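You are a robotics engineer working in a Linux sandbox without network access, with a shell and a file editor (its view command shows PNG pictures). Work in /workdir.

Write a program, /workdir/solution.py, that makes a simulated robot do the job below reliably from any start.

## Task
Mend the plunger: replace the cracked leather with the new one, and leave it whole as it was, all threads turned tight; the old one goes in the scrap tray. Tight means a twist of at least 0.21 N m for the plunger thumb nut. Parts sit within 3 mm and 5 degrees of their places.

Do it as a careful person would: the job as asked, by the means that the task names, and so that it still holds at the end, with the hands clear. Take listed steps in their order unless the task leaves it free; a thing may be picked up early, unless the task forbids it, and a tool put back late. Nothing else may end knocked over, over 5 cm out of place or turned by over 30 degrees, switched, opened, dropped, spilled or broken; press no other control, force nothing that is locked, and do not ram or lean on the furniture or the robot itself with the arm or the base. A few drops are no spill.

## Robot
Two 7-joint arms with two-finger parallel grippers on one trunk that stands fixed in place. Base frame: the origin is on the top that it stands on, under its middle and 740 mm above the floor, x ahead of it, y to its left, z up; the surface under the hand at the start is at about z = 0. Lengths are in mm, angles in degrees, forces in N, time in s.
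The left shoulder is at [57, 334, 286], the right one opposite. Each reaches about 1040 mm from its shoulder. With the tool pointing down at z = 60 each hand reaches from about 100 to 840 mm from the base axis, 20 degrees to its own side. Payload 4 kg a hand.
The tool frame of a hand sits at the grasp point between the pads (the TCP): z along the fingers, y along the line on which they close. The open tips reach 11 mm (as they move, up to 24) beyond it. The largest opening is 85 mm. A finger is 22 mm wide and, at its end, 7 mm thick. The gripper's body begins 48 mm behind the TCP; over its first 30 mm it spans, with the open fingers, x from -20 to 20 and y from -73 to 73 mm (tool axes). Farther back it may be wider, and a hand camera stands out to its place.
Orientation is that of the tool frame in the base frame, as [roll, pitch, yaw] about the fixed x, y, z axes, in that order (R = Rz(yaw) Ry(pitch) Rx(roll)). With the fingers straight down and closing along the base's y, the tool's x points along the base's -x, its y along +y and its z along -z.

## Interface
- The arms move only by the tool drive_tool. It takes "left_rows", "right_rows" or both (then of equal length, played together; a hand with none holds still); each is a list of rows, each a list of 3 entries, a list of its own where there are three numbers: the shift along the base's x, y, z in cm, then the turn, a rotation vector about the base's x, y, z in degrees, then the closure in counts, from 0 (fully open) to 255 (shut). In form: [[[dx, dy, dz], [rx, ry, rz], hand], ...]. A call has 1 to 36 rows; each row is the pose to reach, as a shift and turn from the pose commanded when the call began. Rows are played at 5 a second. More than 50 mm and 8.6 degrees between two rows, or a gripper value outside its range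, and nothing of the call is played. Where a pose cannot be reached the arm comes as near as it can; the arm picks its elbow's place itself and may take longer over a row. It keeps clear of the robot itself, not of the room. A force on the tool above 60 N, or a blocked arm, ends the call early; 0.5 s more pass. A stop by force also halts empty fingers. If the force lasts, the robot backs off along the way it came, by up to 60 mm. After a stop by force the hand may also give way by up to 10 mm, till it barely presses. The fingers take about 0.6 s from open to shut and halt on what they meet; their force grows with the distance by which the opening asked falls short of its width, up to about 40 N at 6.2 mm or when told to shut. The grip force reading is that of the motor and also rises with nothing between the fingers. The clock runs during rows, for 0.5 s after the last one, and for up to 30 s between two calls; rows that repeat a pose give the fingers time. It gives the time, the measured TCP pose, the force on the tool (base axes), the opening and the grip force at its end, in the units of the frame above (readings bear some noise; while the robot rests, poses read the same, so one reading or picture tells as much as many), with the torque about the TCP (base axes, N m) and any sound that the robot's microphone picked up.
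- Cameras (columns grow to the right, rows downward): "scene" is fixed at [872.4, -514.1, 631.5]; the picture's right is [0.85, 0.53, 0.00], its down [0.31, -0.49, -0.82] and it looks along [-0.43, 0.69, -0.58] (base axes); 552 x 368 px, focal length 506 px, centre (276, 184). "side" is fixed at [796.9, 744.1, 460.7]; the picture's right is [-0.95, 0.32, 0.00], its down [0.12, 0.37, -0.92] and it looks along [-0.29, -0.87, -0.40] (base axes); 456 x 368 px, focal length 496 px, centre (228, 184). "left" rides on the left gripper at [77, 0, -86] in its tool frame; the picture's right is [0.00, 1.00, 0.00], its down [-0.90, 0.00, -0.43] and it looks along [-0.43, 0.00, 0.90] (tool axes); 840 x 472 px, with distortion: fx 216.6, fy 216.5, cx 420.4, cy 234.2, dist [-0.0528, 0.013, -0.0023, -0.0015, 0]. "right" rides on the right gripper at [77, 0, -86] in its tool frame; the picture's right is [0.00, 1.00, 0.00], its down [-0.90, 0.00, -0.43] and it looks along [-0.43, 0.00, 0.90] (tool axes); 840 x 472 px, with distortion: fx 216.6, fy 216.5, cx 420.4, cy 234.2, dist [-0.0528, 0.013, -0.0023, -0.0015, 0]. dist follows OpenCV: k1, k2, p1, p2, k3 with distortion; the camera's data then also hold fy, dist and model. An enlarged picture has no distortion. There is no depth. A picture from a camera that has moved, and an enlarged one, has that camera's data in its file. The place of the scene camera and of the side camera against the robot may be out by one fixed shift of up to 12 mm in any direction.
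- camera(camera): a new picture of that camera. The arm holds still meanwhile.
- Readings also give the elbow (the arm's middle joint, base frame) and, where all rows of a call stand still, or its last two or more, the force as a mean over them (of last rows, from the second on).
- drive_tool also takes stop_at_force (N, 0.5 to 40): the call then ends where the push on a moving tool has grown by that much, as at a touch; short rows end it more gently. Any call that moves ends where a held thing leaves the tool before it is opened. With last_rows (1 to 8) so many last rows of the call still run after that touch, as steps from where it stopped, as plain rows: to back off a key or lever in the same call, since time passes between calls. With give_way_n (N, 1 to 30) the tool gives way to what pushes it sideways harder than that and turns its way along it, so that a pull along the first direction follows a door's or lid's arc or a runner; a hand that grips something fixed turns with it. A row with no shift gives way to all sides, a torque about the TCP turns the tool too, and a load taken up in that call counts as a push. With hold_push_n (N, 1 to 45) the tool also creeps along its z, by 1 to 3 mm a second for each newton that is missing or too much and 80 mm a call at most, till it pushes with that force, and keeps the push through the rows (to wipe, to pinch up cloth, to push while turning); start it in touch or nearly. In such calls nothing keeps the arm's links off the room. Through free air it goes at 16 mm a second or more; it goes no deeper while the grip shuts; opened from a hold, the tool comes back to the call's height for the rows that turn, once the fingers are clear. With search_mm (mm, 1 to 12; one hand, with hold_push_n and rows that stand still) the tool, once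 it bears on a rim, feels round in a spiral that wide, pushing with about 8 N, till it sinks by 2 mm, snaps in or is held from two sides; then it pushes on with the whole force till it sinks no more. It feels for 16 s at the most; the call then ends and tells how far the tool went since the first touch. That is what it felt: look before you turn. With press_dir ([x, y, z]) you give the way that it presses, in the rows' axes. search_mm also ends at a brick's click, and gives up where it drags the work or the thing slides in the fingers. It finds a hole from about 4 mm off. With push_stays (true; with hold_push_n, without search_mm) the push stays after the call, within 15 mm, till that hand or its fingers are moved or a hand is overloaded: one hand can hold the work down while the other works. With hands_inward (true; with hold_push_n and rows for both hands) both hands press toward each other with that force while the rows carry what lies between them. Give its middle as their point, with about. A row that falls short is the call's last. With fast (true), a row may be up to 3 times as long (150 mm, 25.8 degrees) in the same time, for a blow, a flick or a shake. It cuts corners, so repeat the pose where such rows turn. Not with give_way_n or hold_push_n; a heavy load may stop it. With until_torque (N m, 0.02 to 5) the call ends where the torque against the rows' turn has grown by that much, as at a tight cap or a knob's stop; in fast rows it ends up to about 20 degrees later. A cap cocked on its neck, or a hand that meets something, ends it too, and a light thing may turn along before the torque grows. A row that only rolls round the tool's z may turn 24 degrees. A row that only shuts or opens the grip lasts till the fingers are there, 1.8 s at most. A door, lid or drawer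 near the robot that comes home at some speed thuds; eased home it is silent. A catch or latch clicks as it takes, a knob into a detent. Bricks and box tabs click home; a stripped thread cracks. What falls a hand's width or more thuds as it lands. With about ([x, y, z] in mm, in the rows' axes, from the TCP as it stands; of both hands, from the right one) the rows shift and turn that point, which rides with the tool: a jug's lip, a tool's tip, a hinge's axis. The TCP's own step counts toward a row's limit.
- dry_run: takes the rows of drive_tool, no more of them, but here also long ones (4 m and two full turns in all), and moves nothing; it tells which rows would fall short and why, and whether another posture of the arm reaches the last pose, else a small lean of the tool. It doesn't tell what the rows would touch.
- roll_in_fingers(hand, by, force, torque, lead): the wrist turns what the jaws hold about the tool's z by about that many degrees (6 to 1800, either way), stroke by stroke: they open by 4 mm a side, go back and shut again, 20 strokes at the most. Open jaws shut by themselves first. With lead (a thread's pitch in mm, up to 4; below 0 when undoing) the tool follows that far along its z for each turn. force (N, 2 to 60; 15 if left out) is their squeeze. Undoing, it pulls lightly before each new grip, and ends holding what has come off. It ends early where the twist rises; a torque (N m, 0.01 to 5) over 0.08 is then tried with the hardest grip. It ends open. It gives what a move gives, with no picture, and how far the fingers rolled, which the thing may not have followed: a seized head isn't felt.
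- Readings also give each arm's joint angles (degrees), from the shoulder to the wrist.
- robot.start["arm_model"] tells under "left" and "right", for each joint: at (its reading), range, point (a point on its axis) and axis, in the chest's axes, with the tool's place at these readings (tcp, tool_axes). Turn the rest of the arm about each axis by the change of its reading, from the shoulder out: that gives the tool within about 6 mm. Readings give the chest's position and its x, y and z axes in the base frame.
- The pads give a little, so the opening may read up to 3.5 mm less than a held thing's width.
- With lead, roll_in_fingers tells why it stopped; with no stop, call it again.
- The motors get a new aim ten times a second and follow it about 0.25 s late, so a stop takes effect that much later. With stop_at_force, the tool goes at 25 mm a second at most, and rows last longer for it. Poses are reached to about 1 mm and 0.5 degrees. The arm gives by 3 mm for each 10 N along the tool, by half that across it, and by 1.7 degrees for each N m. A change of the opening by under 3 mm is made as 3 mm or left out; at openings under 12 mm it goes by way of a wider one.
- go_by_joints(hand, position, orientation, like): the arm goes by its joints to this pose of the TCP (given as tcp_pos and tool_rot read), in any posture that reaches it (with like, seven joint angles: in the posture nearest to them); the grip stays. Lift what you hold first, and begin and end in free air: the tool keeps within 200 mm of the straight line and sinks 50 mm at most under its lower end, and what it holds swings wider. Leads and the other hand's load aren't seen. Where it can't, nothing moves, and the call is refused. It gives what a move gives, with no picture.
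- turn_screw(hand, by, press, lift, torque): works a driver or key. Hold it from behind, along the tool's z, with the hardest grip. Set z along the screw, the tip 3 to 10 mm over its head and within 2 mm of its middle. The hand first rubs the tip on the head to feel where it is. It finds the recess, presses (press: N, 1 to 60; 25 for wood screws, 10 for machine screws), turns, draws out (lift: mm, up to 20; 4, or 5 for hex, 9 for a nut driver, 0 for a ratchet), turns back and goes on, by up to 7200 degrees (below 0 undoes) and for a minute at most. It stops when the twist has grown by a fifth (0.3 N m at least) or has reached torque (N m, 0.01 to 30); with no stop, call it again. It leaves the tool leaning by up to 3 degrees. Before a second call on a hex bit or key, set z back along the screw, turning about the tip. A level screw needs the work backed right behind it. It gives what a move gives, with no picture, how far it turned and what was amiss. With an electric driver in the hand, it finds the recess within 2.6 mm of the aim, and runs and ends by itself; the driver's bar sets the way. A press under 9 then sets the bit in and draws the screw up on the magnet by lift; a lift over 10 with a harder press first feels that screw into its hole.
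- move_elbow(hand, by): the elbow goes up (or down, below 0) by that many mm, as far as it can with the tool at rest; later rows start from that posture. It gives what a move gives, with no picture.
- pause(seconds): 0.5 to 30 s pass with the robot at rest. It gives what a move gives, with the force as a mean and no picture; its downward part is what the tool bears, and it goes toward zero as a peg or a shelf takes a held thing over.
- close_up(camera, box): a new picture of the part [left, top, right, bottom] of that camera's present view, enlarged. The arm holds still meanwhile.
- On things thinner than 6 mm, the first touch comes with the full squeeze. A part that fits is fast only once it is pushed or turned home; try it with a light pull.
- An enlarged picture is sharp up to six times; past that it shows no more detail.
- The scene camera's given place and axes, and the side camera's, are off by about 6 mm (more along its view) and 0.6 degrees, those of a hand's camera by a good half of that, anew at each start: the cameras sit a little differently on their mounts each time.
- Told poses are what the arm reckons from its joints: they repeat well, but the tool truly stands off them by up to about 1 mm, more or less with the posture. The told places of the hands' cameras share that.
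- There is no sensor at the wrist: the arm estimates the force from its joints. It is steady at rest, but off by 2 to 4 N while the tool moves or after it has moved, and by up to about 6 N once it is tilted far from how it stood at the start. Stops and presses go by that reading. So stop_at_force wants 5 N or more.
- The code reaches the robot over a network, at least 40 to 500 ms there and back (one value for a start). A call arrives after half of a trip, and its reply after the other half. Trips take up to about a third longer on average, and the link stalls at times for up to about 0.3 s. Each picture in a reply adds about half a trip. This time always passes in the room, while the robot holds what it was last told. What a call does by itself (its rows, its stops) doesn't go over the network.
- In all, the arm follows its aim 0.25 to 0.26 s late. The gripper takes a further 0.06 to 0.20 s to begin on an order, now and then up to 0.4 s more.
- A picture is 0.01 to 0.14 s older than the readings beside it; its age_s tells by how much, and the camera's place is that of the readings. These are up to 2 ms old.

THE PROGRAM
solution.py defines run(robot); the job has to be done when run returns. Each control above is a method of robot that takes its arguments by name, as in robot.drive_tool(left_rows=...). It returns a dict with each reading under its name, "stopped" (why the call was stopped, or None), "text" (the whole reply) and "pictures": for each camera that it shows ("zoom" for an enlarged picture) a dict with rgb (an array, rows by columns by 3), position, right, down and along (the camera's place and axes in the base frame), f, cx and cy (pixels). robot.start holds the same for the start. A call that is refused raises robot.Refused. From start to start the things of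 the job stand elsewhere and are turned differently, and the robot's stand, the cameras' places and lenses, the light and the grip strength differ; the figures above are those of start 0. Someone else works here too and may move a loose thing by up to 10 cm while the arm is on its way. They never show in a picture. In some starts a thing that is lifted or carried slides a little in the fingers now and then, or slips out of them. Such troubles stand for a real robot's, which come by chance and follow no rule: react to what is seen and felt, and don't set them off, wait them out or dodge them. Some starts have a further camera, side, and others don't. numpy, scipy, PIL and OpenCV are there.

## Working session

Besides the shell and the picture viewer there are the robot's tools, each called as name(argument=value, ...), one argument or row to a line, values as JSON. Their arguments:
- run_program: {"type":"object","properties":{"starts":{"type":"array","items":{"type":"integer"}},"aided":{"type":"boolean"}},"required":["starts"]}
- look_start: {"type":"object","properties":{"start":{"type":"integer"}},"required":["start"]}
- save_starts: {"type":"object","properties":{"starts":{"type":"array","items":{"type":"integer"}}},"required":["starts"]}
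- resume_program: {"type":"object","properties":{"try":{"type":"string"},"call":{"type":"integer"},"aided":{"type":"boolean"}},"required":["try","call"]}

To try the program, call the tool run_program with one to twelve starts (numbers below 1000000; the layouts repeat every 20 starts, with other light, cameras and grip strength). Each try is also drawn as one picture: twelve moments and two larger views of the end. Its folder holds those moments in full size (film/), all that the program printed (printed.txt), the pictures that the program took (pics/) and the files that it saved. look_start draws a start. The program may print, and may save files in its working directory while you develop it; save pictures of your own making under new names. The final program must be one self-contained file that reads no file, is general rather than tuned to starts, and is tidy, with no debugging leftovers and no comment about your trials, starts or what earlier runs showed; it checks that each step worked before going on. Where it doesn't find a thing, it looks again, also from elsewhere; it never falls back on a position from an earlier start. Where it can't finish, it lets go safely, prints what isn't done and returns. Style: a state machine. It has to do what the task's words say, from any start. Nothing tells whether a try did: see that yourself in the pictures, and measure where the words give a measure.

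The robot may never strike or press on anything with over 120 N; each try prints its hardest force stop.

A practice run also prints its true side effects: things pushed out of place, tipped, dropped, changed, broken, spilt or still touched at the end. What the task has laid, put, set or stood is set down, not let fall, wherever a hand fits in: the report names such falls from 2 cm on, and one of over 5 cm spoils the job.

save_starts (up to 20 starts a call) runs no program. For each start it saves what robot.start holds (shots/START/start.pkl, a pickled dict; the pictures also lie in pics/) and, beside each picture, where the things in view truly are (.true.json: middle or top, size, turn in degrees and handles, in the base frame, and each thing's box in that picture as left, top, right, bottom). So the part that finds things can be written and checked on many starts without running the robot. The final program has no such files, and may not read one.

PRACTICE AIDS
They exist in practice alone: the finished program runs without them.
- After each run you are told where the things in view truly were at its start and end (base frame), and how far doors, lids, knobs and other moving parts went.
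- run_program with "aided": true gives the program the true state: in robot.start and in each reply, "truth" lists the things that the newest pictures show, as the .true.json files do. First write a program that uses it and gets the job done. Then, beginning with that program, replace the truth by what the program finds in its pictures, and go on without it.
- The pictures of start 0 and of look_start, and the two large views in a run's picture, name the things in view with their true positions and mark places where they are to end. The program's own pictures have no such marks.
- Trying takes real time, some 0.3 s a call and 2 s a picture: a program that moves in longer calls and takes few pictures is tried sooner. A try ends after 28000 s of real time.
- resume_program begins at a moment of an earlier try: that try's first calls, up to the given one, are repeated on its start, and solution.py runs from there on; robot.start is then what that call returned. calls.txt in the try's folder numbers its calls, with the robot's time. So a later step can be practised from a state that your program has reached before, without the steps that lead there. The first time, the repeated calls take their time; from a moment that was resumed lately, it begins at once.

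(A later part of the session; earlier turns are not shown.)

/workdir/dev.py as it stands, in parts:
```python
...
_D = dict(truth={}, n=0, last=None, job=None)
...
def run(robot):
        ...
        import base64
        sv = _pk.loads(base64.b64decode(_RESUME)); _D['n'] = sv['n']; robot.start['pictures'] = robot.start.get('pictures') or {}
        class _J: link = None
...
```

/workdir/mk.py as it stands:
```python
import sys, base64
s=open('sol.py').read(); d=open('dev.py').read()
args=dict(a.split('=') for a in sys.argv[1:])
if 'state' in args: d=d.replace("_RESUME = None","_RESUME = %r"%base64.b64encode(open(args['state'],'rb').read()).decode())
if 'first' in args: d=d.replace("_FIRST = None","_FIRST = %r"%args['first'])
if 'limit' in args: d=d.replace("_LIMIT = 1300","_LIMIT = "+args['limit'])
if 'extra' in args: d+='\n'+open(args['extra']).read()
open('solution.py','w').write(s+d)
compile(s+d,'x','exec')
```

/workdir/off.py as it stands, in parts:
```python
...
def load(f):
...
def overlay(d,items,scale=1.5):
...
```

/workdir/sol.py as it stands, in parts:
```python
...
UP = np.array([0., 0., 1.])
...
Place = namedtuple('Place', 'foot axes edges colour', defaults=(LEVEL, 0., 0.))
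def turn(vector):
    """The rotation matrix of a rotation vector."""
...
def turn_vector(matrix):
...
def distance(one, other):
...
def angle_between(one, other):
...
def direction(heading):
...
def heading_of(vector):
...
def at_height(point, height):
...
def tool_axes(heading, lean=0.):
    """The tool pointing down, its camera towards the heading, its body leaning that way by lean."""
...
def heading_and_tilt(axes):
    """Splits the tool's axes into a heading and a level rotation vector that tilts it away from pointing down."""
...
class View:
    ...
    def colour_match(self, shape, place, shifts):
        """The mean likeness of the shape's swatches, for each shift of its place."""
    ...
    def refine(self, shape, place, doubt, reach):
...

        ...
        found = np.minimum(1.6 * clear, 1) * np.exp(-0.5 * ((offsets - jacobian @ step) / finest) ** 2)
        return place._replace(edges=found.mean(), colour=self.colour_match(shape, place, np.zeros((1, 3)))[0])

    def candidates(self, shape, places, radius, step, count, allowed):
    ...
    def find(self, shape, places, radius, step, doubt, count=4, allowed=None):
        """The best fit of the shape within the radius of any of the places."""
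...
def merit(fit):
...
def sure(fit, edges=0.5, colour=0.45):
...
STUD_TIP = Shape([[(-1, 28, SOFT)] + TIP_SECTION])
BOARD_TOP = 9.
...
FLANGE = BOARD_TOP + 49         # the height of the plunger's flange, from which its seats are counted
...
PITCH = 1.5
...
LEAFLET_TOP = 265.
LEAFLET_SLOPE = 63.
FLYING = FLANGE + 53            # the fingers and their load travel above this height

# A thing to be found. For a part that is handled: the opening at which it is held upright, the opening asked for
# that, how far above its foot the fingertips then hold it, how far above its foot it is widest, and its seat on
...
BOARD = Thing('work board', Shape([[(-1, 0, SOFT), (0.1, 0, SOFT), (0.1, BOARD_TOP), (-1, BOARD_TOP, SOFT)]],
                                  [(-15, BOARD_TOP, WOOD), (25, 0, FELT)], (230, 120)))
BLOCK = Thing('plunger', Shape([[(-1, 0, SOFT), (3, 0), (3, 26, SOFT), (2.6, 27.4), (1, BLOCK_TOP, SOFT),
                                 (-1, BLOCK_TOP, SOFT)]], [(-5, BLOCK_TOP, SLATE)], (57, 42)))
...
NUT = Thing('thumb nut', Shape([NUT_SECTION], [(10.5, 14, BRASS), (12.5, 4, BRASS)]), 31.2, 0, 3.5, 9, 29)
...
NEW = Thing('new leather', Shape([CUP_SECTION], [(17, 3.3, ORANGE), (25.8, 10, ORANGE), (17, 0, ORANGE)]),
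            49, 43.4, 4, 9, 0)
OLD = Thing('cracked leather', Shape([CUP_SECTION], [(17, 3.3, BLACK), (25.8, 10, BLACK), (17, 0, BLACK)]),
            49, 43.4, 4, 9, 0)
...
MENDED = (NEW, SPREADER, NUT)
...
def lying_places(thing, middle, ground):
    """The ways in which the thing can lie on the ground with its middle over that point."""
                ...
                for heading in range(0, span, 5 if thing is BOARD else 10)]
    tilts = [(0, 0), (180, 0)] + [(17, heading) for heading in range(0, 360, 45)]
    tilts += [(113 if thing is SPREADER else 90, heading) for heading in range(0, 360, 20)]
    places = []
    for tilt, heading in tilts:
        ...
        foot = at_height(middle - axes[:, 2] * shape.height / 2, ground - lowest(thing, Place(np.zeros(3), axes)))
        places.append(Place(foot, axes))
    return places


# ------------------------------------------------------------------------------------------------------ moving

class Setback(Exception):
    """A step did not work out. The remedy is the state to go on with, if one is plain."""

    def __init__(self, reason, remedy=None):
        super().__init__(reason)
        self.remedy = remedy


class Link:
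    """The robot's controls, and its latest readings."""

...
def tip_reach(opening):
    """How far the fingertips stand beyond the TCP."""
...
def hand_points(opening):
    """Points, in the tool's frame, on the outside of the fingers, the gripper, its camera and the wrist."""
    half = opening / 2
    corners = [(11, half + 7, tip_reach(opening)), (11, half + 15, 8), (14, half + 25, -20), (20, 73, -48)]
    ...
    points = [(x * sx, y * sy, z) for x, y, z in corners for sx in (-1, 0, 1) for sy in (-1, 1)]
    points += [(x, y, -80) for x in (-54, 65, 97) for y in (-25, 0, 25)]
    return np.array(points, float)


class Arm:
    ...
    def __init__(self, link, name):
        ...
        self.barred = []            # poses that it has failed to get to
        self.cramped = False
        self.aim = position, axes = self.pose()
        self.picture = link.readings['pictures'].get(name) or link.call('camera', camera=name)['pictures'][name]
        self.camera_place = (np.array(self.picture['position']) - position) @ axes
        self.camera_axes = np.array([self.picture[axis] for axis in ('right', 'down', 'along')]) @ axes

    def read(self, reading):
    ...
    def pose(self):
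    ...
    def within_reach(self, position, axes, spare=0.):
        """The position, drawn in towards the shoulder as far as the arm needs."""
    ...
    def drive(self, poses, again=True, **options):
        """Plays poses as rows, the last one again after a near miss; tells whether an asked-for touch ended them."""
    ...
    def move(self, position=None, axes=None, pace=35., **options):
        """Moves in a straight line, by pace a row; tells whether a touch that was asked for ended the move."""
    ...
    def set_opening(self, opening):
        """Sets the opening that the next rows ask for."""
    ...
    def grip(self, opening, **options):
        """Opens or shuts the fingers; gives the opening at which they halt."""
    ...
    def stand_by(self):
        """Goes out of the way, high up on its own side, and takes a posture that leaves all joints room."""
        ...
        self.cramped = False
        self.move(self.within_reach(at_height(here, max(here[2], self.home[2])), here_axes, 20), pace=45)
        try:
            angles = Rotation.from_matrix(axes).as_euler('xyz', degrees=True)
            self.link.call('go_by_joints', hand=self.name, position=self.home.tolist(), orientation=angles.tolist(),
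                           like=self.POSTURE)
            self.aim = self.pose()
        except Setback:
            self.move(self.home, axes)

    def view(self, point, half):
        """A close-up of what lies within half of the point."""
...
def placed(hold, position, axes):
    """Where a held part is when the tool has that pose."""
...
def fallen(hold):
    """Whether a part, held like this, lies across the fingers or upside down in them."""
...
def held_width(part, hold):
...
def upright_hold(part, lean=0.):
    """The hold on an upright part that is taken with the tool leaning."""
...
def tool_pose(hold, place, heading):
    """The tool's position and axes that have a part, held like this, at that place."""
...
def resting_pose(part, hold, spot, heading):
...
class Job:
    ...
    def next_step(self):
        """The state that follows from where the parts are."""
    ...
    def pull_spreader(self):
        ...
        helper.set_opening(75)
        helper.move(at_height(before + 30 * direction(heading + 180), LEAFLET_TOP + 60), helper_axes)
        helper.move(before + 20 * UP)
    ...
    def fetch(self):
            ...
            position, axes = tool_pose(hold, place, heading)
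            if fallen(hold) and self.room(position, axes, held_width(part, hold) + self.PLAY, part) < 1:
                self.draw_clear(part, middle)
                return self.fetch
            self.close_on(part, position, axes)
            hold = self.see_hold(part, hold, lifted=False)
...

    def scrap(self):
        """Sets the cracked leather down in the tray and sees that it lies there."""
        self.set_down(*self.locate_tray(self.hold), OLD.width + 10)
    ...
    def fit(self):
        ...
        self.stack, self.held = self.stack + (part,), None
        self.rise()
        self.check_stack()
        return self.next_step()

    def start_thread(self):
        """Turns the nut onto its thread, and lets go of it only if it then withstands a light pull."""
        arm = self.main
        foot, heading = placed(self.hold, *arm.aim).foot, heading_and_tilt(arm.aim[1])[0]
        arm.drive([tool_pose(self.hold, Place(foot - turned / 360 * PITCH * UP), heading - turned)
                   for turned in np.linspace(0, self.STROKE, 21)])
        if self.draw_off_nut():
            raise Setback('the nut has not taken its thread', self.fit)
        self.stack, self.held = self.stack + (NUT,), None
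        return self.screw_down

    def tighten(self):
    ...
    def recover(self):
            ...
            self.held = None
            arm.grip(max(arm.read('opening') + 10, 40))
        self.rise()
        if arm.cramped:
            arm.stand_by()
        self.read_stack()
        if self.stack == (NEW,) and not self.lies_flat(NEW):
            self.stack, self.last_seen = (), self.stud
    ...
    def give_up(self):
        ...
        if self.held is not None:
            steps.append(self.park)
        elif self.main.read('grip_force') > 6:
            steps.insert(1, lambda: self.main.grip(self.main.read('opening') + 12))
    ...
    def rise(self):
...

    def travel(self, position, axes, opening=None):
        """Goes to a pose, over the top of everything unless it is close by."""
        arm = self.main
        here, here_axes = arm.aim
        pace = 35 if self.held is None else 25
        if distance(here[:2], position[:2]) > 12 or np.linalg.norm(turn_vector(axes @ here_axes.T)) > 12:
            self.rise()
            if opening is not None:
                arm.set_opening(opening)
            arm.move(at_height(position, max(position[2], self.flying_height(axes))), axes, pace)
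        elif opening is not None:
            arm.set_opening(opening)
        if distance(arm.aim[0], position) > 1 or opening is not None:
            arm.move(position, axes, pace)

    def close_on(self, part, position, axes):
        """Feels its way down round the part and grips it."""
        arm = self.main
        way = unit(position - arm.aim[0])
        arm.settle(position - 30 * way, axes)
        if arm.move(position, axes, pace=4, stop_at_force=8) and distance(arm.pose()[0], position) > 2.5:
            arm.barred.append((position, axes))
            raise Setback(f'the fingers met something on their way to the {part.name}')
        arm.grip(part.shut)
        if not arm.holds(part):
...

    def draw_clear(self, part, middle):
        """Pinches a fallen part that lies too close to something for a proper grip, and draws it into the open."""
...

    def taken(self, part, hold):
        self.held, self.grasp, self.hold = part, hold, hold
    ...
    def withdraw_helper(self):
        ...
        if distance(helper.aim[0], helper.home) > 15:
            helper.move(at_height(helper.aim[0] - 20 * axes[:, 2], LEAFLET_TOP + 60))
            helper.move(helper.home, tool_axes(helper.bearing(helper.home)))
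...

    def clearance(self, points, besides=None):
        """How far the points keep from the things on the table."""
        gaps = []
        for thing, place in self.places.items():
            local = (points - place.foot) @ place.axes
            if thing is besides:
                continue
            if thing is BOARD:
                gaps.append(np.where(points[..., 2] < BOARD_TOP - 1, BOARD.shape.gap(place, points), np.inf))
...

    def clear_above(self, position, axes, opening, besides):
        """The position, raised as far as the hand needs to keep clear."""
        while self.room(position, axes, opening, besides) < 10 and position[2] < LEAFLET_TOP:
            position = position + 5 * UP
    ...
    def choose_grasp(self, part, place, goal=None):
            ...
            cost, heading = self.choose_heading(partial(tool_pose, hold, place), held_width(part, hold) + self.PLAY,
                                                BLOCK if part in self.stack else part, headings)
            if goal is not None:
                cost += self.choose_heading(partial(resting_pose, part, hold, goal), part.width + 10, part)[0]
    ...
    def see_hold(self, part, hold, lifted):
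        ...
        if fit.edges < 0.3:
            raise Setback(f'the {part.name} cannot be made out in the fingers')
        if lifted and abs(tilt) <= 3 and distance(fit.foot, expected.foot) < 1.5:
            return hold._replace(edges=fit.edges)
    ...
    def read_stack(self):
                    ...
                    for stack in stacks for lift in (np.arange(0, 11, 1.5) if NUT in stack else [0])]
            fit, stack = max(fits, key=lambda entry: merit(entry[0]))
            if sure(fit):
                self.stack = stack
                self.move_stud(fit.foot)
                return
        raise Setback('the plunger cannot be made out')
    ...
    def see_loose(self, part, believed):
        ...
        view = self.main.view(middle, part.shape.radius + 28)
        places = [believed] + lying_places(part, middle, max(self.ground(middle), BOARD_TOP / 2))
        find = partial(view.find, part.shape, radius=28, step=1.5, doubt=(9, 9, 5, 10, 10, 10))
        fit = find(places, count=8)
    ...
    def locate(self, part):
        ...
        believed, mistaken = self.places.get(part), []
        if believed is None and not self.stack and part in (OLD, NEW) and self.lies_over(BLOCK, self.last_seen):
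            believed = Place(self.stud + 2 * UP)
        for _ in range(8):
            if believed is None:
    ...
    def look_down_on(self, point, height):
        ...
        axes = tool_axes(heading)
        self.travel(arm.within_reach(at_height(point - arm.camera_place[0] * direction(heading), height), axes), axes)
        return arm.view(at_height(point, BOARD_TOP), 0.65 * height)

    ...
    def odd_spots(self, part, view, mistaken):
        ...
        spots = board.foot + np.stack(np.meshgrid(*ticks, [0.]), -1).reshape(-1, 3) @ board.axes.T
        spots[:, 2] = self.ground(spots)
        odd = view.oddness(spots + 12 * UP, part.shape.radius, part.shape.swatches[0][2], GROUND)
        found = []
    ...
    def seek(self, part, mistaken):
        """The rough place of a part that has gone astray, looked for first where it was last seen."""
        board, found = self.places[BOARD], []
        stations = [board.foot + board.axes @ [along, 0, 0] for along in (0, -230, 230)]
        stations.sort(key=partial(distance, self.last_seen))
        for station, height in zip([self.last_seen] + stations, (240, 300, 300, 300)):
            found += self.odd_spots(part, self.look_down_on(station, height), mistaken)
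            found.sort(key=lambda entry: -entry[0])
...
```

View /workdir/tmp/v.png

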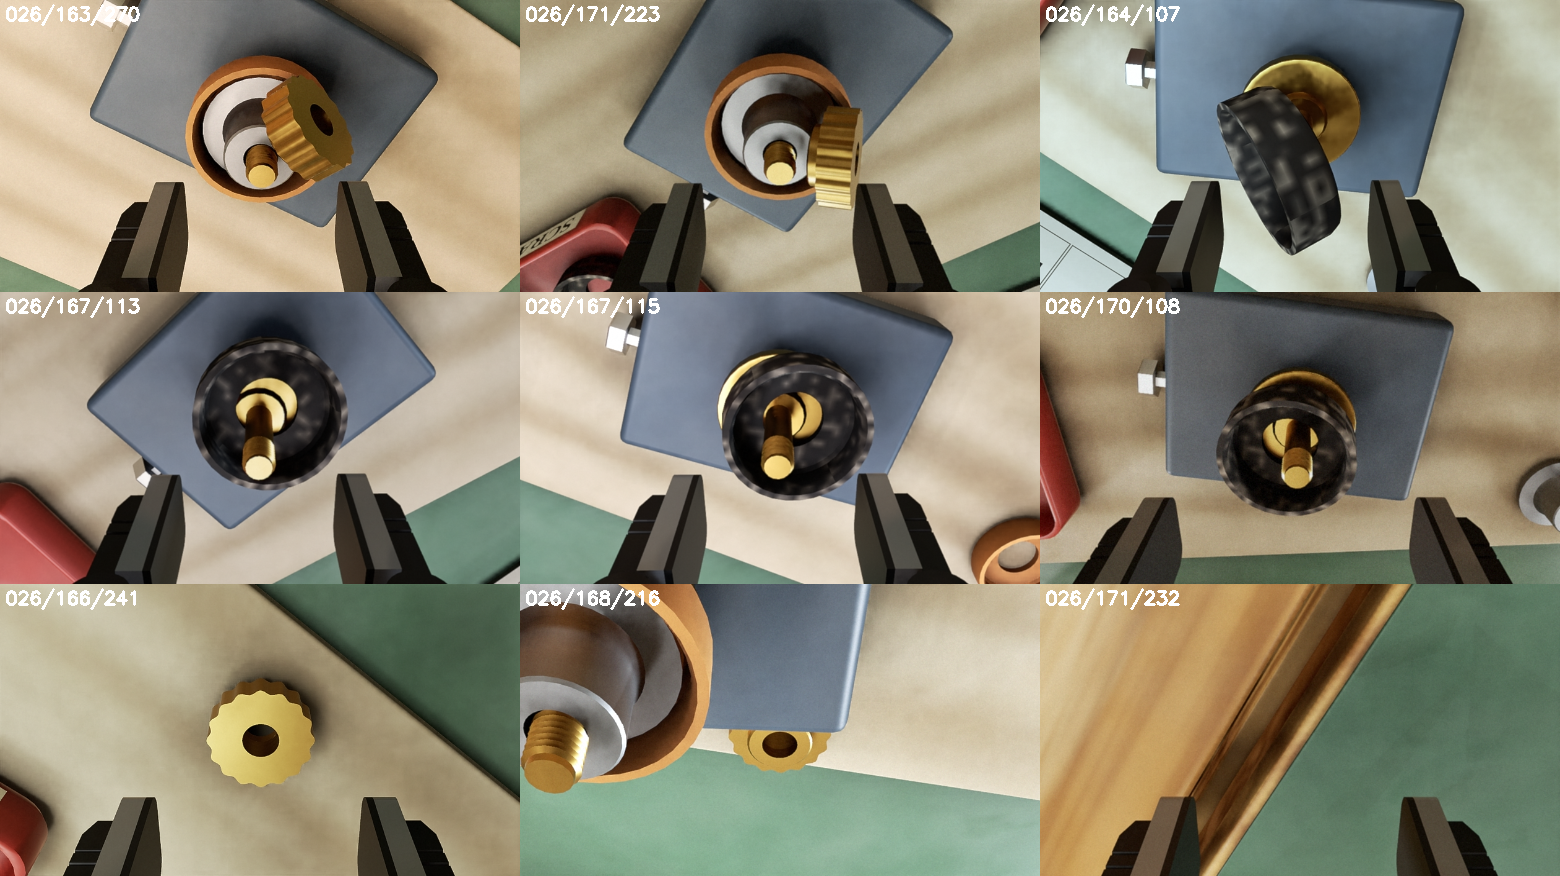

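```bash
cd /workdir; cp sol.py tmp/sol_026.py; python3 - <<'E'
s=open('sol.py').read()
def rep(a,b):
    global s
    assert s.count(a)==1,(s.count(a),a)
    s=s.replace(a,b)
# edges must be found in every direction
rep('''        return place._replace(edges=found.mean(), colour=self.colour_match(shape, place, np.zeros((1, 3)))[0])
''','''        facing = (normals @ np.array([direction(heading)[:2] for heading in range(0, 180, 30)]).T) ** 8 + 1e-9
        weakest_side = (found @ facing / facing.sum(0)).min()
        return place._replace(edges=min(found.mean(), 2 * weakest_side),
                              colour=self.colour_match(shape, place, np.zeros((1, 3)))[0])
''')
rep('''    tilts = [(0, 0), (180, 0)] + [(17, heading) for heading in range(0, 360, 45)]
''','''    tilts = [(0, 0), (180, 0)] + [(17, heading) for heading in range(0, 360, 45)]
    tilts += [(55, heading) for heading in range(0, 360, 30)]
''')
rep('''    """Points, in the tool's frame, on the outside of the fingers, the gripper, its camera and the wrist."""
''','''    """Points, in the tool's frame, on the outside of the fingers, the gripper, the wrist and the camera, and on its
    line of sight to the fingertips."""
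''')
rep('''    points += [(x, y, -80) for x in (-54, 65, 97) for y in (-25, 0, 25)]
''','''    points += [(x, y, -80) for x in (-54, 65, 97) for y in (-25, 0, 25)] + [(20, 0, 0), (35, 0, -22), (50, 0, -44)]
''')
rep('''        position, axes = self.pose()
        aim, aim_axes = poses[-1]
''','''        self.cramped |= abs(self.read('joint angles')[4]) > 110
        position, axes = self.pose()
        aim, aim_axes = poses[-1]
''')
rep('''        self.cramped = False
        self.move(self.within_reach(at_height(here, max(here[2], self.home[2])), here_axes, 20), pace=45)
        try:
''','''        try:
            self.move(self.within_reach(at_height(here, max(here[2], self.home[2])), here_axes, 20), pace=45)
        except Setback:
            if self.aim[0][2] < FLYING + 70:
                raise
        self.cramped = False
        try:
''')
rep('''            if fallen(hold) and self.room(position, axes, held_width(part, hold) + self.PLAY, part) < 1:
                self.draw_clear(part, middle)
                return self.fetch
''','''            if fallen(hold) and self.room(position, axes, held_width(part, hold) + self.PLAY, part) < 1:
                self.pinch(part, middle)
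                return self.put_aside
''')
rep('''    def scrap(self):
''','''    def put_aside(self):
        """Sets the held part down by touch alone, for when it is not known how it sits in the fingers."""
        arm, (spot, heading) = self.main, self.free_spot()
        self.travel(*resting_pose(self.held, self.hold, spot + 35 * UP, heading))
        if not arm.move(arm.aim[0] - 65 * UP, pace=3, stop_at_force=6):
            raise Setback(f'the {self.held.name} did not come to stand')
        self.held, self.last_seen = None, spot
        arm.grip(arm.read('opening') + self.PLAY)
        arm.move(arm.aim[0] + 35 * UP, pace=12)
        return self.next_step()

    def scrap(self):
''')
rep('''        foot, heading = placed(self.hold, *arm.aim).foot, heading_and_tilt(arm.aim[1])[0]
        arm.drive([tool_pose(self.hold, Place(foot - turned / 360 * PITCH * UP), heading - turned)
                   for turned in np.linspace(0, self.STROKE, 21)])
        if self.draw_off_nut():
            raise Setback('the nut has not taken its thread', self.fit)
        self.stack, self.held = self.stack + (NUT,), None
''','''        foot, heading = placed(self.hold, *arm.aim).foot, heading_and_tilt(arm.aim[1])[0]
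        self.stack, self.held = MENDED, None
        arm.drive([tool_pose(self.hold, Place(foot - turned / 360 * PITCH * UP), heading - turned)
                   for turned in np.linspace(0, self.STROKE, 21)])
        if self.draw_off_nut():
            self.stack, self.held = MENDED[:-1], NUT
            raise Setback('the nut has not taken its thread', self.fit)
''')
rep('''        self.rise()
        if arm.cramped:
            arm.stand_by()
        self.read_stack()
''','''        self.read_stack()
''')
rep('''            steps.append(self.park)
''','''            steps.append(self.put_aside)
''')
a=s.index('    def travel(self'); b=s.index('    def close_on(')
s=s[:a]+'''    def travel(self, position, axes, opening=None):
        """Goes to a pose, over the top of everything unless it is close by."""
        arm = self.main
        here, here_axes = arm.aim
        pace = 35 if self.held is None else 25
        far = distance(here[:2], position[:2]) > 12 or np.linalg.norm(turn_vector(axes @ here_axes.T)) > 12
        if far or arm.cramped:
            self.rise()
            if arm.cramped:
                arm.stand_by()
            far = True
        if opening is not None:
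            arm.set_opening(opening)
        if far:
            above = at_height(position, max(position[2], self.flying_height(axes)))
            way = np.linspace(arm.aim[0], above, 16)[1:-1]
            if min(self.room(point, either, 60) for point in way for either in (arm.aim[1], axes)) < 0:
                for point, either in (arm.aim, (above, axes)):
                    arm.move(arm.within_reach(at_height(point, max(point[2], OVER_LEAFLET)), either), either, pace)
            arm.move(above, axes, pace)
        if distance(arm.aim[0], position) > 1 or opening is not None:
            arm.move(position, axes, pace)

'''+s[b:]
rep('''FLYING = FLANGE + 53            # the fingers and their load travel above this height
''','''FLYING = FLANGE + 53            # the fingers and their load travel above this height
OVER_LEAFLET = LEAFLET_TOP + 60
''')
s=s.replace('LEAFLET_TOP + 60), helper_axes)','OVER_LEAFLET), helper_axes)').replace('axes[:, 2], LEAFLET_TOP + 60))','axes[:, 2], OVER_LEAFLET))')
rep('''< 10 and position[2] < LEAFLET_TOP:''','''< 10 and position[2] < OVER_LEAFLET:''')
a=s.index('    def draw_clear(self'); b=s.index('    def taken(')
s=s[:a]+'''    def pinch(self, part, middle):
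        """Takes a fallen part anyhow, because it lies too close to something for a proper grip."""
        arm, opening = self.main, 2 * part.shape.radius + self.PLAY + 4
        position = at_height(middle, max(middle[2] - 10, self.ground(middle) + 3) + tip_reach(0))
        axes = tool_axes(self.choose_heading(lambda heading: (position, tool_axes(heading)), opening, part)[1])
        self.travel(self.clear_above(position + self.HOVER * UP, axes, opening, part), axes, opening)
        arm.move(position, axes, pace=4, stop_at_force=8)
        if arm.grip(part.shut) < 8:
            raise Setback(f'the fingers missed the {part.name}')
        self.held, self.hold = part, upright_hold(part)
        del self.places[part]

'''+s[b:]
rep('''    def clearance(self, points, besides=None):
        """How far the points keep from the things on the table."""
        gaps = []
        for thing, place in self.places.items():
            local = (points - place.foot) @ place.axes
            if thing is besides:
                continue
''','''    def on_plunger(self, part, place):
        middle = part.shape.middle(place)
        return distance(middle[:2], self.stud[:2]) < 32 and middle[2] > FLANGE

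    def clearance(self, points, besides=None):
        """How far the points keep from the things on the table; a part that is left out takes the plunger along if
        it lies on it."""
        left_out = [besides]
        if besides in self.stack or besides in self.places and self.on_plunger(besides, self.places[besides]):
            left_out.append(BLOCK)
        gaps = []
        for thing, place in self.places.items():
            local = (points - place.foot) @ place.axes
            if thing in left_out:
                continue
''')
rep('''                                                BLOCK if part in self.stack else part, headings)
''','''                                                part, headings)
''')
rep('''            raise Setback(f'the {part.name} cannot be made out in the fingers')
''','''            raise Setback(f'the {part.name} cannot be made out in the fingers', self.put_aside if lifted else None)
''')
rep('''            fit, stack = max(fits, key=lambda entry: merit(entry[0]))
            if sure(fit):
''','''            fit, stack = max(fits, key=lambda entry: merit(entry[0]))
            if swing and not sure(fit) and len(self.stack) < 2:     # a leather that sits askew counts as astray
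                fit, stack = view.find(STUD_TIP, [Place(self.stud)], 12, 1, (5, 5, 0.3, 0, 0, 0)), ()
            if sure(fit):
''')
rep('''        places = [believed] + lying_places(part, middle, max(self.ground(middle), BOARD_TOP / 2))
''','''        ground = FLANGE + 10 if self.on_plunger(part, believed) else max(self.ground(middle), BOARD_TOP / 2)
        places = [believed] + lying_places(part, middle, ground)
''')
rep('''        if believed is None and not self.stack and part in (OLD, NEW) and self.lies_over(BLOCK, self.last_seen):
            believed = Place(self.stud + 2 * UP)
''','')
rep('''        self.travel(arm.within_reach(at_height(point - arm.camera_place[0] * direction(heading), height), axes), axes)
''','''        position = arm.within_reach(at_height(point - arm.camera_place[0] * direction(heading), height), axes)
        self.travel(self.clear_above(position, axes, 60), axes)
''')
rep('''    def clear_above(self, position, axes, opening, besides):''','''    def clear_above(self, position, axes, opening, besides=None):''')
rep('''        spots[:, 2] = self.ground(spots)
''','''        spots = spots[np.linalg.norm(spots, axis=1) > 220]
        spots[:, 2] = self.ground(spots)
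''')
rep('''        board, found = self.places[BOARD], []
        stations =''','''        board, found = self.places[BOARD], []
        on_top = self.stud + (part.seat + 2) * UP
        if distance(self.last_seen[:2], on_top[:2]) < 80 and all(distance(on_top, spot) > 1 for spot in mistaken):
            found.append((0.34, on_top))
        stations =''')
open('sol.py','w').write(s)
E
grep -n "LEAFLET_TOP" sol.py | cut -c1-140; cat b6.py | head -50
```

```text
354:LEAFLET_TOP = 265.
357:OVER_LEAFLET = LEAFLET_TOP + 60
1212:                                    points[..., 2] - LEAFLET_TOP], 0) - 12)
1465:            middle = at_height(board.foot + 250 * direction(heading + 90), LEAFLET_TOP / 2)
from b1 import *
def loose(run,n,part):
    d=load(f'runs/{run}/v{n}.pkl'); j=build(d['truth'],part); t=d['truth'][TN[part]]
    class A:
        def view(s,*a): return d['view']
    j.main=A(); v=d['view']
    # believed: where the picture is centred
    ray=v.axes[2]+ (np.array(d['pic']['rgb'].shape[1::-1])/2-v.centre)/v.f@v.axes[:2]
    mid=v.eye+ray*(16-v.eye[2])/ray[2]
    f=j.see_loose(part,Place(at_height(mid,9)))
    return d,f,t,mid
if __name__=='__main__':
    d,f,t,mid=loose('020_start81','245',NUT)
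    print(mid,t,NUT.shape.middle(f),angle_between(f.axes[:,2],UP),f.edges,f.colour)
    from mont import mont
    ims=[overlay(d,[(NUT.shape,f)],1.0)]
    v=d['view']; c=np.array(t['centre'])
    fits=[v.refine(NUT.shape,p,(3,3,2,10,10,10),2) for p in lying_places(NUT,c,9)]
    fits.sort(key=lambda f:-merit(f))
    for f in fits[:5]: print(NUT.shape.middle(f),f.axes[:,2],f.edges,f.colour)
    ims.append(overlay(d,[(NUT.shape,fits[0])],1.0)); mont(ims,'tmp/v.png',2,840)
```

```bash
cd /workdir; python3 - <<'E'
s=open('sol.py').read()
def rep(a,b):
    global s
    assert s.count(a)==1,(s.count(a),a)
    s=s.replace(a,b)
rep('''            arm.grip(max(arm.read('opening') + 10, 40))
        self.read_stack()
''','''            arm.grip(max(arm.read('opening') + 10, 40))
        self.rise()
        self.read_stack()
''')
rep('''        self.held, self.hold = part, upright_hold(part)
''','''        self.held, self.grasp, self.hold = part, upright_hold(part), upright_hold(part)
''')
open('sol.py','w').write(s)
E
cat > c1.py <<'E'
import off,sol as S,numpy as np,pickle,glob,re,sys,random
from multiprocessing import Pool
import cv2; cv2.setNumThreads(1)
ALL={t.name:t for t in (S.NUT,S.SPREADER,S.NEW,S.OLD,S.TRAY,S.BOARD,S.BLOCK,S.LEAFLET)}
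TN={'thumb nut': 'plunger thumb nut', 'spreader': 'iron spreader', 'new leather': 'new leather', 'cracked leather': 'cracked leather'}
class J(S.Job):
    def __init__(s): pass
def job(run,n):
    sf=max(f for f in glob.glob(run+'/s[0-9]*.pkl') if int(re.findall(r's(\d+)\.pkl',f)[0])<=n)
    st=pickle.load(open(sf,'rb'))['job']; j=J()
    j.places={ALL[a[1]]:S.Place(*b[1]) for a,b in st['places'][1]}; j.stud=st['stud'][1]; j.stack=tuple(ALL[a[1]] for a in st['stack'][2]); j.held=None
    d=off.load(run+'/v%03d.pkl'%n)
    class A: view=staticmethod(lambda *a: d['view'])
    j.main=A
    return j,d
def loose(run,n,name,top=False):
    j,d=job(run,n); v=d['view']; part=ALL[name]; t=d['truth'][TN[name]]; c=np.array(t['centre'])
    ray=v.axes[2]+(np.array(d['pic']['rgb'].shape[1::-1])/2-v.centre)/v.f@v.axes[:2]
    mid=v.eye+ray*(18-v.eye[2])/ray[2]
    if np.linalg.norm(c-(v.eye+ray*(c[2]-v.eye[2])/ray[2]))<30: mid=v.eye+ray*(c[2]-v.eye[2])/ray[2]
    b=S.Place(j.stud+(part.seat+2)*S.UP) if top else S.Place(S.at_height(mid,j.ground(mid)))
    f=j.see_loose(part,b)
    return f,part.shape.middle(f)-c,t.get('tilt'),d
def one(a):
    run,n,name,e0,err0=a
    f,err,tilt,_=loose(run,n,name)
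    return a,f.edges,float(f.colour),np.linalg.norm(err),S.angle_between(f.axes[:,2],S.UP),tilt
if __name__=='__main__':
    items=[]
    for run in glob.glob('runs/02[1236]_*'):
        seen=set()
        for l in open(run+'/log.txt'):
            m=re.search(r'v(\d+) loose (.*?) \[.*e(\d\.\d+) c(\d\.\d+) err \[(.*?)\] (\d+)',l)
            if m:
                err=np.linalg.norm(eval(m.group(5))); key=(m.group(2),err<5,m.group(6))
                if key in seen or (err>=5 and float(m.group(3))<0.4): continue
                seen.add(key); items.append((run,int(m.group(1)),m.group(2),float(m.group(3)),err))
    print(len(items))
    with Pool(2) as p: res=p.map(one,items)
    pickle.dump(res,open('tmp/c1.pkl','wb'))
    for name in TN:
        for true in (True,False):
            r=[x for x in res if x[0][2]==name and (x[3]<5)==true]
            r.sort(key=lambda x:x[1],reverse=not true)
            print(name,'TRUE' if true else 'false',len(r),[(x[0][0][5:8]+'/'+x[0][0][14:],x[0][1],round(x[0][3],2),round(float(x[1]),2),round(x[2],2),x[5])+(() if true else (x[0][4]<5,)) for x in r[:5]])
E
time python3 c1.py
```

```text
183
thumb nut TRUE 59 [('026/166', 216, 0.57, 0.44, 1.0, 29), ('026/161', 263, 0.47, 0.47, 1.0, 151), ('026/168', 212, 0.51, 0.51, 0.78, 180), ('026/161', 223, 0.56, 0.56, 0.89, 10), ('023/143', 61, 0.56, 0.56, 1.0, 180)]
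thumb nut false 3 [('026/163', 339, 0.6, 0.35, 0.96, 75, np.False_), ('026/161', 244, 0.61, 0.32, 0.66, 151, np.False_), ('026/171', 232, 0.64, 0.15, 0.92, 74, np.False_)]
spreader TRUE 49 [('023/142', 95, 0.54, 0.54, 0.62, 111), ('026/170', 351, 0.57, 0.57, 1.0, 111), ('023/145', 97, 0.57, 0.58, 1.0, 111), ('026/160', 185, 0.61, 0.62, 0.84, 111), ('026/169', 225, 0.64, 0.64, 0.97, 111)]
spreader false 3 [('023/142', 131, 0.61, 0.25, 0.87, 111, np.False_), ('026/169', 284, 0.5, 0.11, 0.97, 0, np.False_), ('022/123', 139, 0.5, 0.09, 0.54, 0, np.False_)]
new leather TRUE 43 [('021/118', 133, 0.74, 0.74, 1.0, 13), ('023/140', 159, 0.77, 0.77, 1.0, 180), ('026/161', 128, 0.8, 0.8, 1.0, 12), ('022/135', 120, 0.81, 0.81, 0.89, 0), ('021/101', 118, 0.82, 0.82, 1.0, 12)]
new leather false 8 [('026/166', 147, 0.88, 0.52, 0.87, 8, np.True_), ('026/171', 142, 0.83, 0.51, 0.83, 8, np.True_), ('023/140', 181, 0.5, 0.5, 1.0, 0, np.False_), ('026/169', 247, 0.83, 0.49, 1.0, 8, np.True_), ('026/168', 143, 0.81, 0.45, 0.97, 8, np.True_)]
cracked leather TRUE 8 [('026/169', 113, 0.69, 0.69, 0.81, 180), ('023/153', 121, 0.73, 0.73, 0.93, 180), ('023/141', 108, 0.73, 0.73, 0.96, 180), ('023/147', 162, 0.73, 0.73, 0.88, 0), ('026/169', 145, 0.75, 0.75, 0.91, 0)]
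cracked leather false 10 [('026/162', 109, 0.76, 0.5, 0.68, 7, np.True_), ('026/164', 201, 0.46, 0.48, 1.0, 63, np.False_), ('026/169', 108, 0.49, 0.48, 0.5, 180, np.False_), ('026/165', 129, 0.77, 0.46, 0.93, 8, np.True_), ('026/170', 108, 0.44, 0.45, 0.83, 8, np.True_)]
real	2m46.284s
user	5m27.418s
sys	0m1.472s
```

```bash
cd /workdir; cat > c2.py <<'E'
from c1 import *
def two(a):
    run,n,name=a
    f,err,tilt,d=loose('runs/'+run,n,name,True)
    im=cv2.resize(off.overlay(d,[(ALL[name].shape,f)],1),(390,219))
    return '%s v%d %s e%.2f c%.2f err %s tilt %.0f/%s'%(run,n,name,f.edges,f.colour,err.round(1),S.angle_between(f.axes[:,2],S.UP),tilt),im
items=[('026_start163',270,'thumb nut'),('026_start171',223,'thumb nut'),('026_start164',107,'cracked leather'),('026_start167',113,'cracked leather'),('026_start167',115,'cracked leather'),('026_start170',108,'cracked leather'),('026_start162',109,'cracked leather'),('026_start166',147,'new leather'),
 ('023_start142',88,'spreader'),('026_start165',201,'spreader'),('026_start166',211,'thumb nut'),('026_start168',207,'thumb nut')]
if __name__=='__main__':
    with Pool(2) as p: res=p.map(two,items)
    for t,_ in res: print(t)
    ims=[i for _,i in res]
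    cv2.imwrite('tmp/v.png',np.vstack([np.hstack(ims[i:i+4]) for i in range(0,len(ims),4)]))
E
python3 c2.py
```

```text
026_start163 v270 thumb nut e0.46 c0.84 err [-8.  -7.6 -0.5] tilt 59/75
026_start171 v223 thumb nut e0.48 c0.96 err [-6.2  9.6 -8.2] tilt 56/74
026_start164 v107 cracked leather e0.37 c0.56 err [-7.1 12.2 -3.2] tilt 58/63
026_start167 v113 cracked leather e0.76 c0.94 err [ 0.3 -0.7 -0.2] tilt 8/7
026_start167 v115 cracked leather e0.76 c0.91 err [ 0.2 -0.7 -0.6] tilt 7/7
026_start170 v108 cracked leather e0.44 c0.77 err [ 0.1 -0.5 -0.4] tilt 0/8
026_start162 v109 cracked leather e0.76 c0.81 err [-1.2 -0.  -0.6] tilt 8/7
026_start166 v147 new leather e0.88 c0.95 err [ 0.9  0.2 -0.7] tilt 8/8
023_start142 v88 spreader e0.64 c0.75 err [44.5 81.7 62.9] tilt 180/111
026_start165 v201 spreader e0.24 c1.00 err [-34.9 134.1  63.9] tilt 117/111
026_start166 v211 thumb nut e0.42 c0.55 err [-123.9  -13.5   71.4] tilt 54/29
026_start168 v207 thumb nut e0.52 c0.40 err [56.5 58.3 75.9] tilt 62/180
```

View /workdir/tmp/v.png

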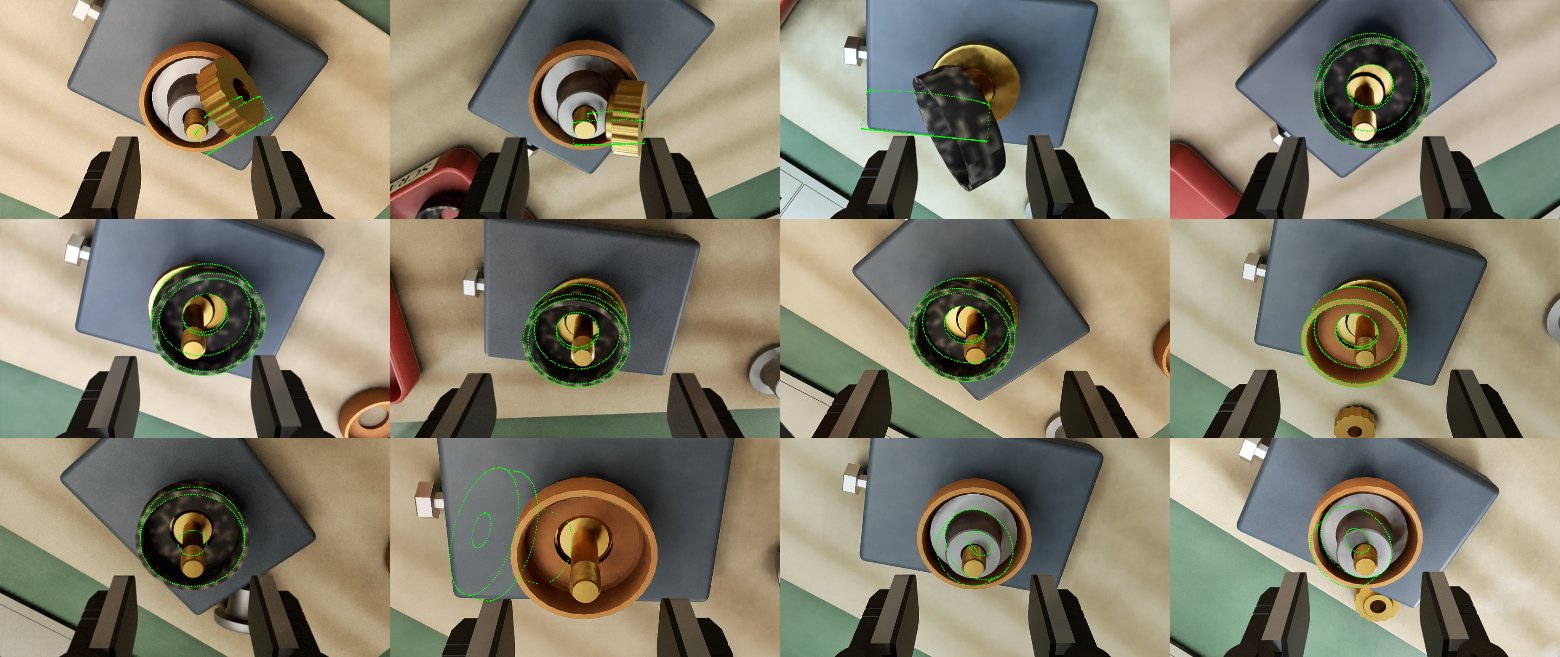

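```bash
cd /workdir; cat > c3.py <<'E'
from c1 import *
from sol import *
import time
def leaning(part,stud):
    places=[]
    ways=[(6,11,8),(7,28,45),(7,33,62)] if part in (OLD,NEW) else [(15,27,45),(16,31,75),(16,31,105)]
    for out,height,tilt in ways:
        for heading in range(0,360,15):
            axes=turn(tilt*direction(heading+90))
            places.append(Place(stud+out*direction(heading)+height*UP-axes[:,2]*part.shape.height/2,axes))
    return places
def two(a):
    run,n,name=a
    j,d=job('runs/'+run,n); part=ALL[name]; v=d['view']; t=d['truth'][TN[name]]
    t0=time.time()
    f=v.find(part.shape,leaning(part,j.stud),3,1.5,(3,3,3,8,8,8),count=12)
    err=part.shape.middle(f)-t['centre']; m=part.shape.middle(f)-j.stud
    im=cv2.resize(off.overlay(d,[(ALL[name].shape,f)],1),(390,219))
    return '%s v%d %s e%.2f c%.2f err %s tilt %.0f/%s  r %.1f z %.1f az %.0f axis az %.0f  %.1fs'%(run,n,name,f.edges,f.colour,err.round(1),S.angle_between(f.axes[:,2],S.UP),t.get('tilt'),np.hypot(*m[:2]),m[2],heading_of(m),heading_of(f.axes[:,2]),time.time()-t0),im
items=[('026_start163',270,'thumb nut'),('026_start171',223,'thumb nut'),('026_start164',107,'cracked leather'),('026_start167',113,'cracked leather'),('026_start167',115,'cracked leather'),('026_start170',108,'cracked leather'),('026_start162',109,'cracked leather'),('026_start166',147,'new leather'),
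 ('023_start142',88,'spreader'),('026_start165',201,'spreader'),('026_start166',211,'thumb nut'),('026_start168',207,'thumb nut')]
if __name__=='__main__':
    with Pool(2) as p: res=p.map(two,items)
    for t,_ in res: print(t)
    ims=[i for _,i in res]
    cv2.imwrite('tmp/v.png',np.vstack([np.hstack(ims[i:i+4]) for i in range(0,len(ims),4)]))
E
python3 c3.py
```

```text
026_start163 v270 thumb nut e0.73 c1.00 err [ 1.1 -0.2  0.1] tilt 76/75  r 16.7 z 31.1 az -21 axis az -19  0.3s
026_start171 v223 thumb nut e0.79 c1.00 err [ 0.  -1.2 -0.4] tilt 74/74  r 17.1 z 30.6 az -117 axis az -116  0.3s
026_start164 v107 cracked leather e0.68 c1.00 err [-0.7  0.4 -0.9] tilt 63/63  r 6.5 z 32.1 az 152 axis az 151  0.6s
026_start167 v113 cracked leather e0.76 c0.94 err [ 0.3 -0.7 -0.2] tilt 8/7  r 6.0 z 10.8 az -65 axis az -70  0.6s
026_start167 v115 cracked leather e0.76 c0.92 err [ 0.2 -0.7 -0.6] tilt 8/7  r 6.0 z 10.4 az -67 axis az -68  0.6s
026_start170 v108 cracked leather e0.67 c0.90 err [-0.3  0.4 -0.3] tilt 8/8  r 6.7 z 10.7 az 107 axis az 104  0.6s
026_start162 v109 cracked leather e0.76 c0.80 err [-1.2 -0.  -0.6] tilt 8/7  r 6.1 z 10.4 az 147 axis az 144  0.6s
026_start166 v147 new leather e0.88 c0.95 err [ 0.9  0.3 -0.7] tilt 8/8  r 6.9 z 10.3 az 176 axis az 172  0.6s
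023_start142 v88 spreader e0.37 c0.88 err [45.1 86.2 66.7] tilt 74/111  r 16.6 z 32.7 az 50 axis az 59  0.5s
026_start165 v201 spreader e0.39 c0.07 err [-18.  112.7  64.6] tilt 72/111  r 16.7 z 30.6 az 14 axis az 14  0.5s
026_start166 v211 thumb nut e0.26 c0.80 err [-128.5  -30.9   78.3] tilt 68/29  r 17.5 z 31.3 az -105 axis az -110  0.4s
026_start168 v207 thumb nut e0.32 c0.86 err [52.1 34.3 74.9] tilt 74/180  r 16.5 z 32.9 az -105 axis az -109  0.4s
```

```bash
cd /workdir; python3 - <<'E'
s=open('sol.py').read()
def rep(a,b):
    global s
    assert s.count(a)==1,(s.count(a),a)
    s=s.replace(a,b)
rep('''        ground = FLANGE + 10 if self.on_plunger(part, believed) else max(self.ground(middle), BOARD_TOP / 2)
        places = [believed] + lying_places(part, middle, ground)
''','''        if self.on_plunger(part, believed):
            return view.find(part.shape, caught_places(part, self.stud), 3, 1.5, (3, 3, 3, 8, 8, 8), count=12)
        places = [believed] + lying_places(part, middle, max(self.ground(middle), BOARD_TOP / 2))
''')
rep('''        places.append(Place(foot, axes))
    return places

''','''        places.append(Place(foot, axes))
    return places


def caught_places(part, stud):
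    """The ways in which a part that fell can be caught on the plunger: a leather on the boss or the stud's tip,
    the others between the stud and the leather's rim."""
    ways = [(6, 11, 8), (7, 28, 45), (7, 33, 62)] if part in (OLD, NEW) else [(15, 27, 45), (16, 31, 75), (16, 31, 105)]
    places = []
    for outwards, height, tilt in ways:
        for heading in range(0, 360, 15):
            middle, axes = stud + outwards * direction(heading) + height * UP, turn(tilt * direction(heading + 90))
            places.append(Place(middle - axes[:, 2] * part.shape.height / 2, axes))
    return places

''')
open('sol.py','w').write(s)
E
for s in 163 164 162 167 168; do echo $s $(grep -n -E "DROP" runs/026_start$s/log.txt | tail -1 | cut -c1-60); n=$(grep -n DROP runs/026_start$s/log.txt | tail -1 | cut -d: -f1); tail -n +$n runs/026_start$s/log.txt | grep -m1 "STATE recover"; done; grep -c . runs/026_start163/calls.txt; python3 mk.py state=runs/026_start163/s268.pkl limit=170
```

```text
163 296: 571.2 DROP thumb nut above at [8.2, -2.9, 53.0]
 574.1 STATE recover call 267 ['new leather', 'spreader'] thumb nut
164 107: 398.6 DROP cracked leather lifting at [-6.6, -0.8, 44.0
 402.6 STATE recover call 104 [] cracked leather
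162 214: 534.1 DROP spreader above at [8.0, -12.4, 53.0]
 537.8 STATE recover call 196 ['new leather'] spreader
167 113: 379.8 DROP cracked leather lifting at [-2.5, 7.2, 44.0]
 384.0 STATE recover call 110 [] cracked leather
168 222: 511.6 DROP thumb nut above at [-13.7, -14.7, 53.0]
 514.6 STATE recover call 204 ['new leather', 'spreader'] thumb nut
901Traceback (most recent call last):
  File "/workdir/mk.py", line 4, in <module>
    if 'state' in args: d=d.replace("_RESUME = None","_RESUME = %r"%base64.b64encode(open(args['state'],'rb').read()).decode())
                                                                                     ~~~~^^^^^^^^^^^^^^^^^^^^
FileNotFoundError: [Errno 2] No such file or directory: 'runs/026_start163/s268.pkl'
```

```bash
cd /workdir; python3 - <<'E'
s=open('mk.py').read()
s=s.replace("""base64.b64encode(open(args['state'],'rb').read()).decode())""","""[base64.b64encode(open(f,'rb').read()).decode() for f in args['state'].split(',')])""")
open('mk.py','w').write(s)
d=open('dev.py').read()
d=d.replace("sv = _pk.loads(base64.b64decode(_RESUME)); _D['n'] = sv['n'];","sv = min((_pk.loads(base64.b64decode(x)) for x in _RESUME), key=lambda s: sum(distance(s['arms'][h]['aim'][0], np.array(robot.start[h + '_tcp_pos'])) for h in ('left', 'right'))); _D['n'] = sv['n'];")
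open('dev.py','w').write(d)
E
python3 mk.py state=runs/026_start163/s267.pkl,runs/026_start164/s104.pkl,runs/026_start162/s196.pkl,runs/026_start167/s110.pkl,runs/026_start168/s204.pkl limit=260
```

```text
(no output)
```

resume_program(
  try="026_start163",
  call=267,
  aided=true,
)

```text
start 163: the program ran to its end; ended at 841 s after 67 calls; force stops 0; side effects: none; picture: runs/027_start163/film.png
truly, at the start (base frame, mm): plunger body middle [563.0, -36.0, 53.0], turned 90.0 degrees; new leather middle [519.0, -153.0, 18.0], turned -115.0 degrees; iron spreader middle [563.0, -42.0, 74.0], turned 90.0 degrees; plunger thumb nut middle [563.0, -42.0, 94.0], turned 90.0 degrees; cracked leather middle [563.0, -42.0, 66.0], turned 90.0 degrees; scrap top [491.0, 167.0, 13.0], turned 88.0 degrees; scrap tray middle [491.0, 167.0, 23.0], turned 88.0 degrees; plunger leaflet middle [265.0, 1.0, 133.0], turned 91.0 degrees; plunger work board middle [517.0, 1.0, 5.0], turned 88.0 degrees
truly, at the end (base frame, mm): plunger body middle [563.0, -35.0, 53.0], turned 90.0 degrees; new leather middle [564.0, -41.0, 66.0], turned -175.0 degrees; iron spreader middle [562.0, -41.0, 74.0], turned 132.0 degrees; plunger thumb nut middle [563.0, -42.0, 94.0], turned -102.0 degrees; cracked leather middle [491.0, 167.0, 22.0], turned 99.0 degrees; scrap top [491.0, 167.0, 13.0], turned 88.0 degrees; plunger work board middle [517.0, 1.0, 5.0], turned 88.0 degrees; scrap tray middle [491.0, 167.0, 23.0], turned 88.0 degrees; plunger leaflet middle [265.0, 1.0, 133.0], turned 91.0 degrees
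TIME UP
```

resume_program(
  try="026_start164",
  call=104,
  aided=true,
)

```text
start 164: the program ran to its end; ended at 664 s after 158 calls; force stops 0; side effects: pl nut is still touched; picture: runs/028_start164/film.png
truly, at the start (base frame, mm): plunger body middle [429.0, 49.0, 53.0], turned 128.0 degrees; new leather middle [468.0, -190.0, 18.0], turned 75.0 degrees; iron spreader middle [433.0, 44.0, 74.0], turned 128.0 degrees; plunger thumb nut middle [433.0, 44.0, 94.0], turned 128.0 degrees; cracked leather middle [433.0, 44.0, 66.0], turned 128.0 degrees; scrap top [397.0, 190.0, 13.0], turned 93.0 degrees; plunger work board middle [437.0, 27.0, 5.0], turned 93.0 degrees; scrap tray middle [397.0, 190.0, 23.0], turned 93.0 degrees; plunger leaflet middle [186.0, -6.0, 133.0], turned 92.0 degrees
truly, at the end (base frame, mm): plunger body middle [429.0, 49.0, 53.0], turned 128.0 degrees; new leather middle [433.0, 44.0, 67.0], turned 94.0 degrees; iron spreader middle [432.0, 43.0, 75.0], turned -128.0 degrees; plunger thumb nut middle [433.0, 44.0, 103.0], turned 137.0 degrees; cracked leather middle [397.0, 190.0, 22.0], turned 33.0 degrees; scrap top [397.0, 190.0, 13.0], turned 93.0 degrees; plunger work board middle [437.0, 27.0, 5.0], turned 93.0 degrees; scrap tray middle [397.0, 190.0, 23.0], turned 93.0 degrees; plunger leaflet middle [186.0, -6.0, 133.0], turned 92.0 degrees
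TIME UP
```

resume_program(
  try="026_start162",
  call=196,
  aided=true,
)

```text
start 162: the program ran to its end; ended at 800 s after 127 calls; force stops 0; side effects: none; picture: runs/029_start162/film.png
truly, at the start (base frame, mm): plunger body middle [449.0, -17.0, 53.0], turned 78.0 degrees; new leather middle [512.0, -166.0, 18.0], turned 29.0 degrees; iron spreader middle [447.0, -23.0, 74.0], turned 78.0 degrees; plunger thumb nut middle [447.0, -23.0, 94.0], turned 78.0 degrees; cracked leather middle [447.0, -23.0, 66.0], turned 78.0 degrees; scrap top [438.0, 176.0, 13.0], turned 92.0 degrees; scrap tray middle [438.0, 176.0, 23.0], turned 92.0 degrees; plunger leaflet middle [205.0, 34.0, 133.0], turned 93.0 degrees; plunger work board middle [474.0, 12.0, 5.0], turned 92.0 degrees
truly, at the end (base frame, mm): plunger body middle [449.0, -17.0, 53.0], turned 78.0 degrees; new leather middle [441.0, -20.0, 69.0], turned 81.0 degrees; iron spreader middle [401.0, -169.0, 22.0], turned -78.0 degrees; plunger thumb nut middle [561.0, -6.0, 16.0], turned 67.0 degrees; cracked leather middle [438.0, 176.0, 22.0], turned 157.0 degrees; scrap top [438.0, 176.0, 13.0], turned 92.0 degrees; plunger work board middle [474.0, 12.0, 5.0], turned 92.0 degrees; plunger leaflet middle [205.0, 34.0, 133.0], turned 93.0 degrees; scrap tray middle [438.0, 176.0, 23.0], turned 92.0 degrees
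Setback in "park": stopped in row 7 (right hand): the held thing left the tool; the commanded pose is now the measured one
Setback in "park": the spreader cannot be made out in the fingers
Setback in "fetch": the new leather is nowhere to be seen
Setback in "fetch": the new leather is nowhere to be seen
Setback in "fetch": the new leather is nowhere to be seen
TIME UP
```

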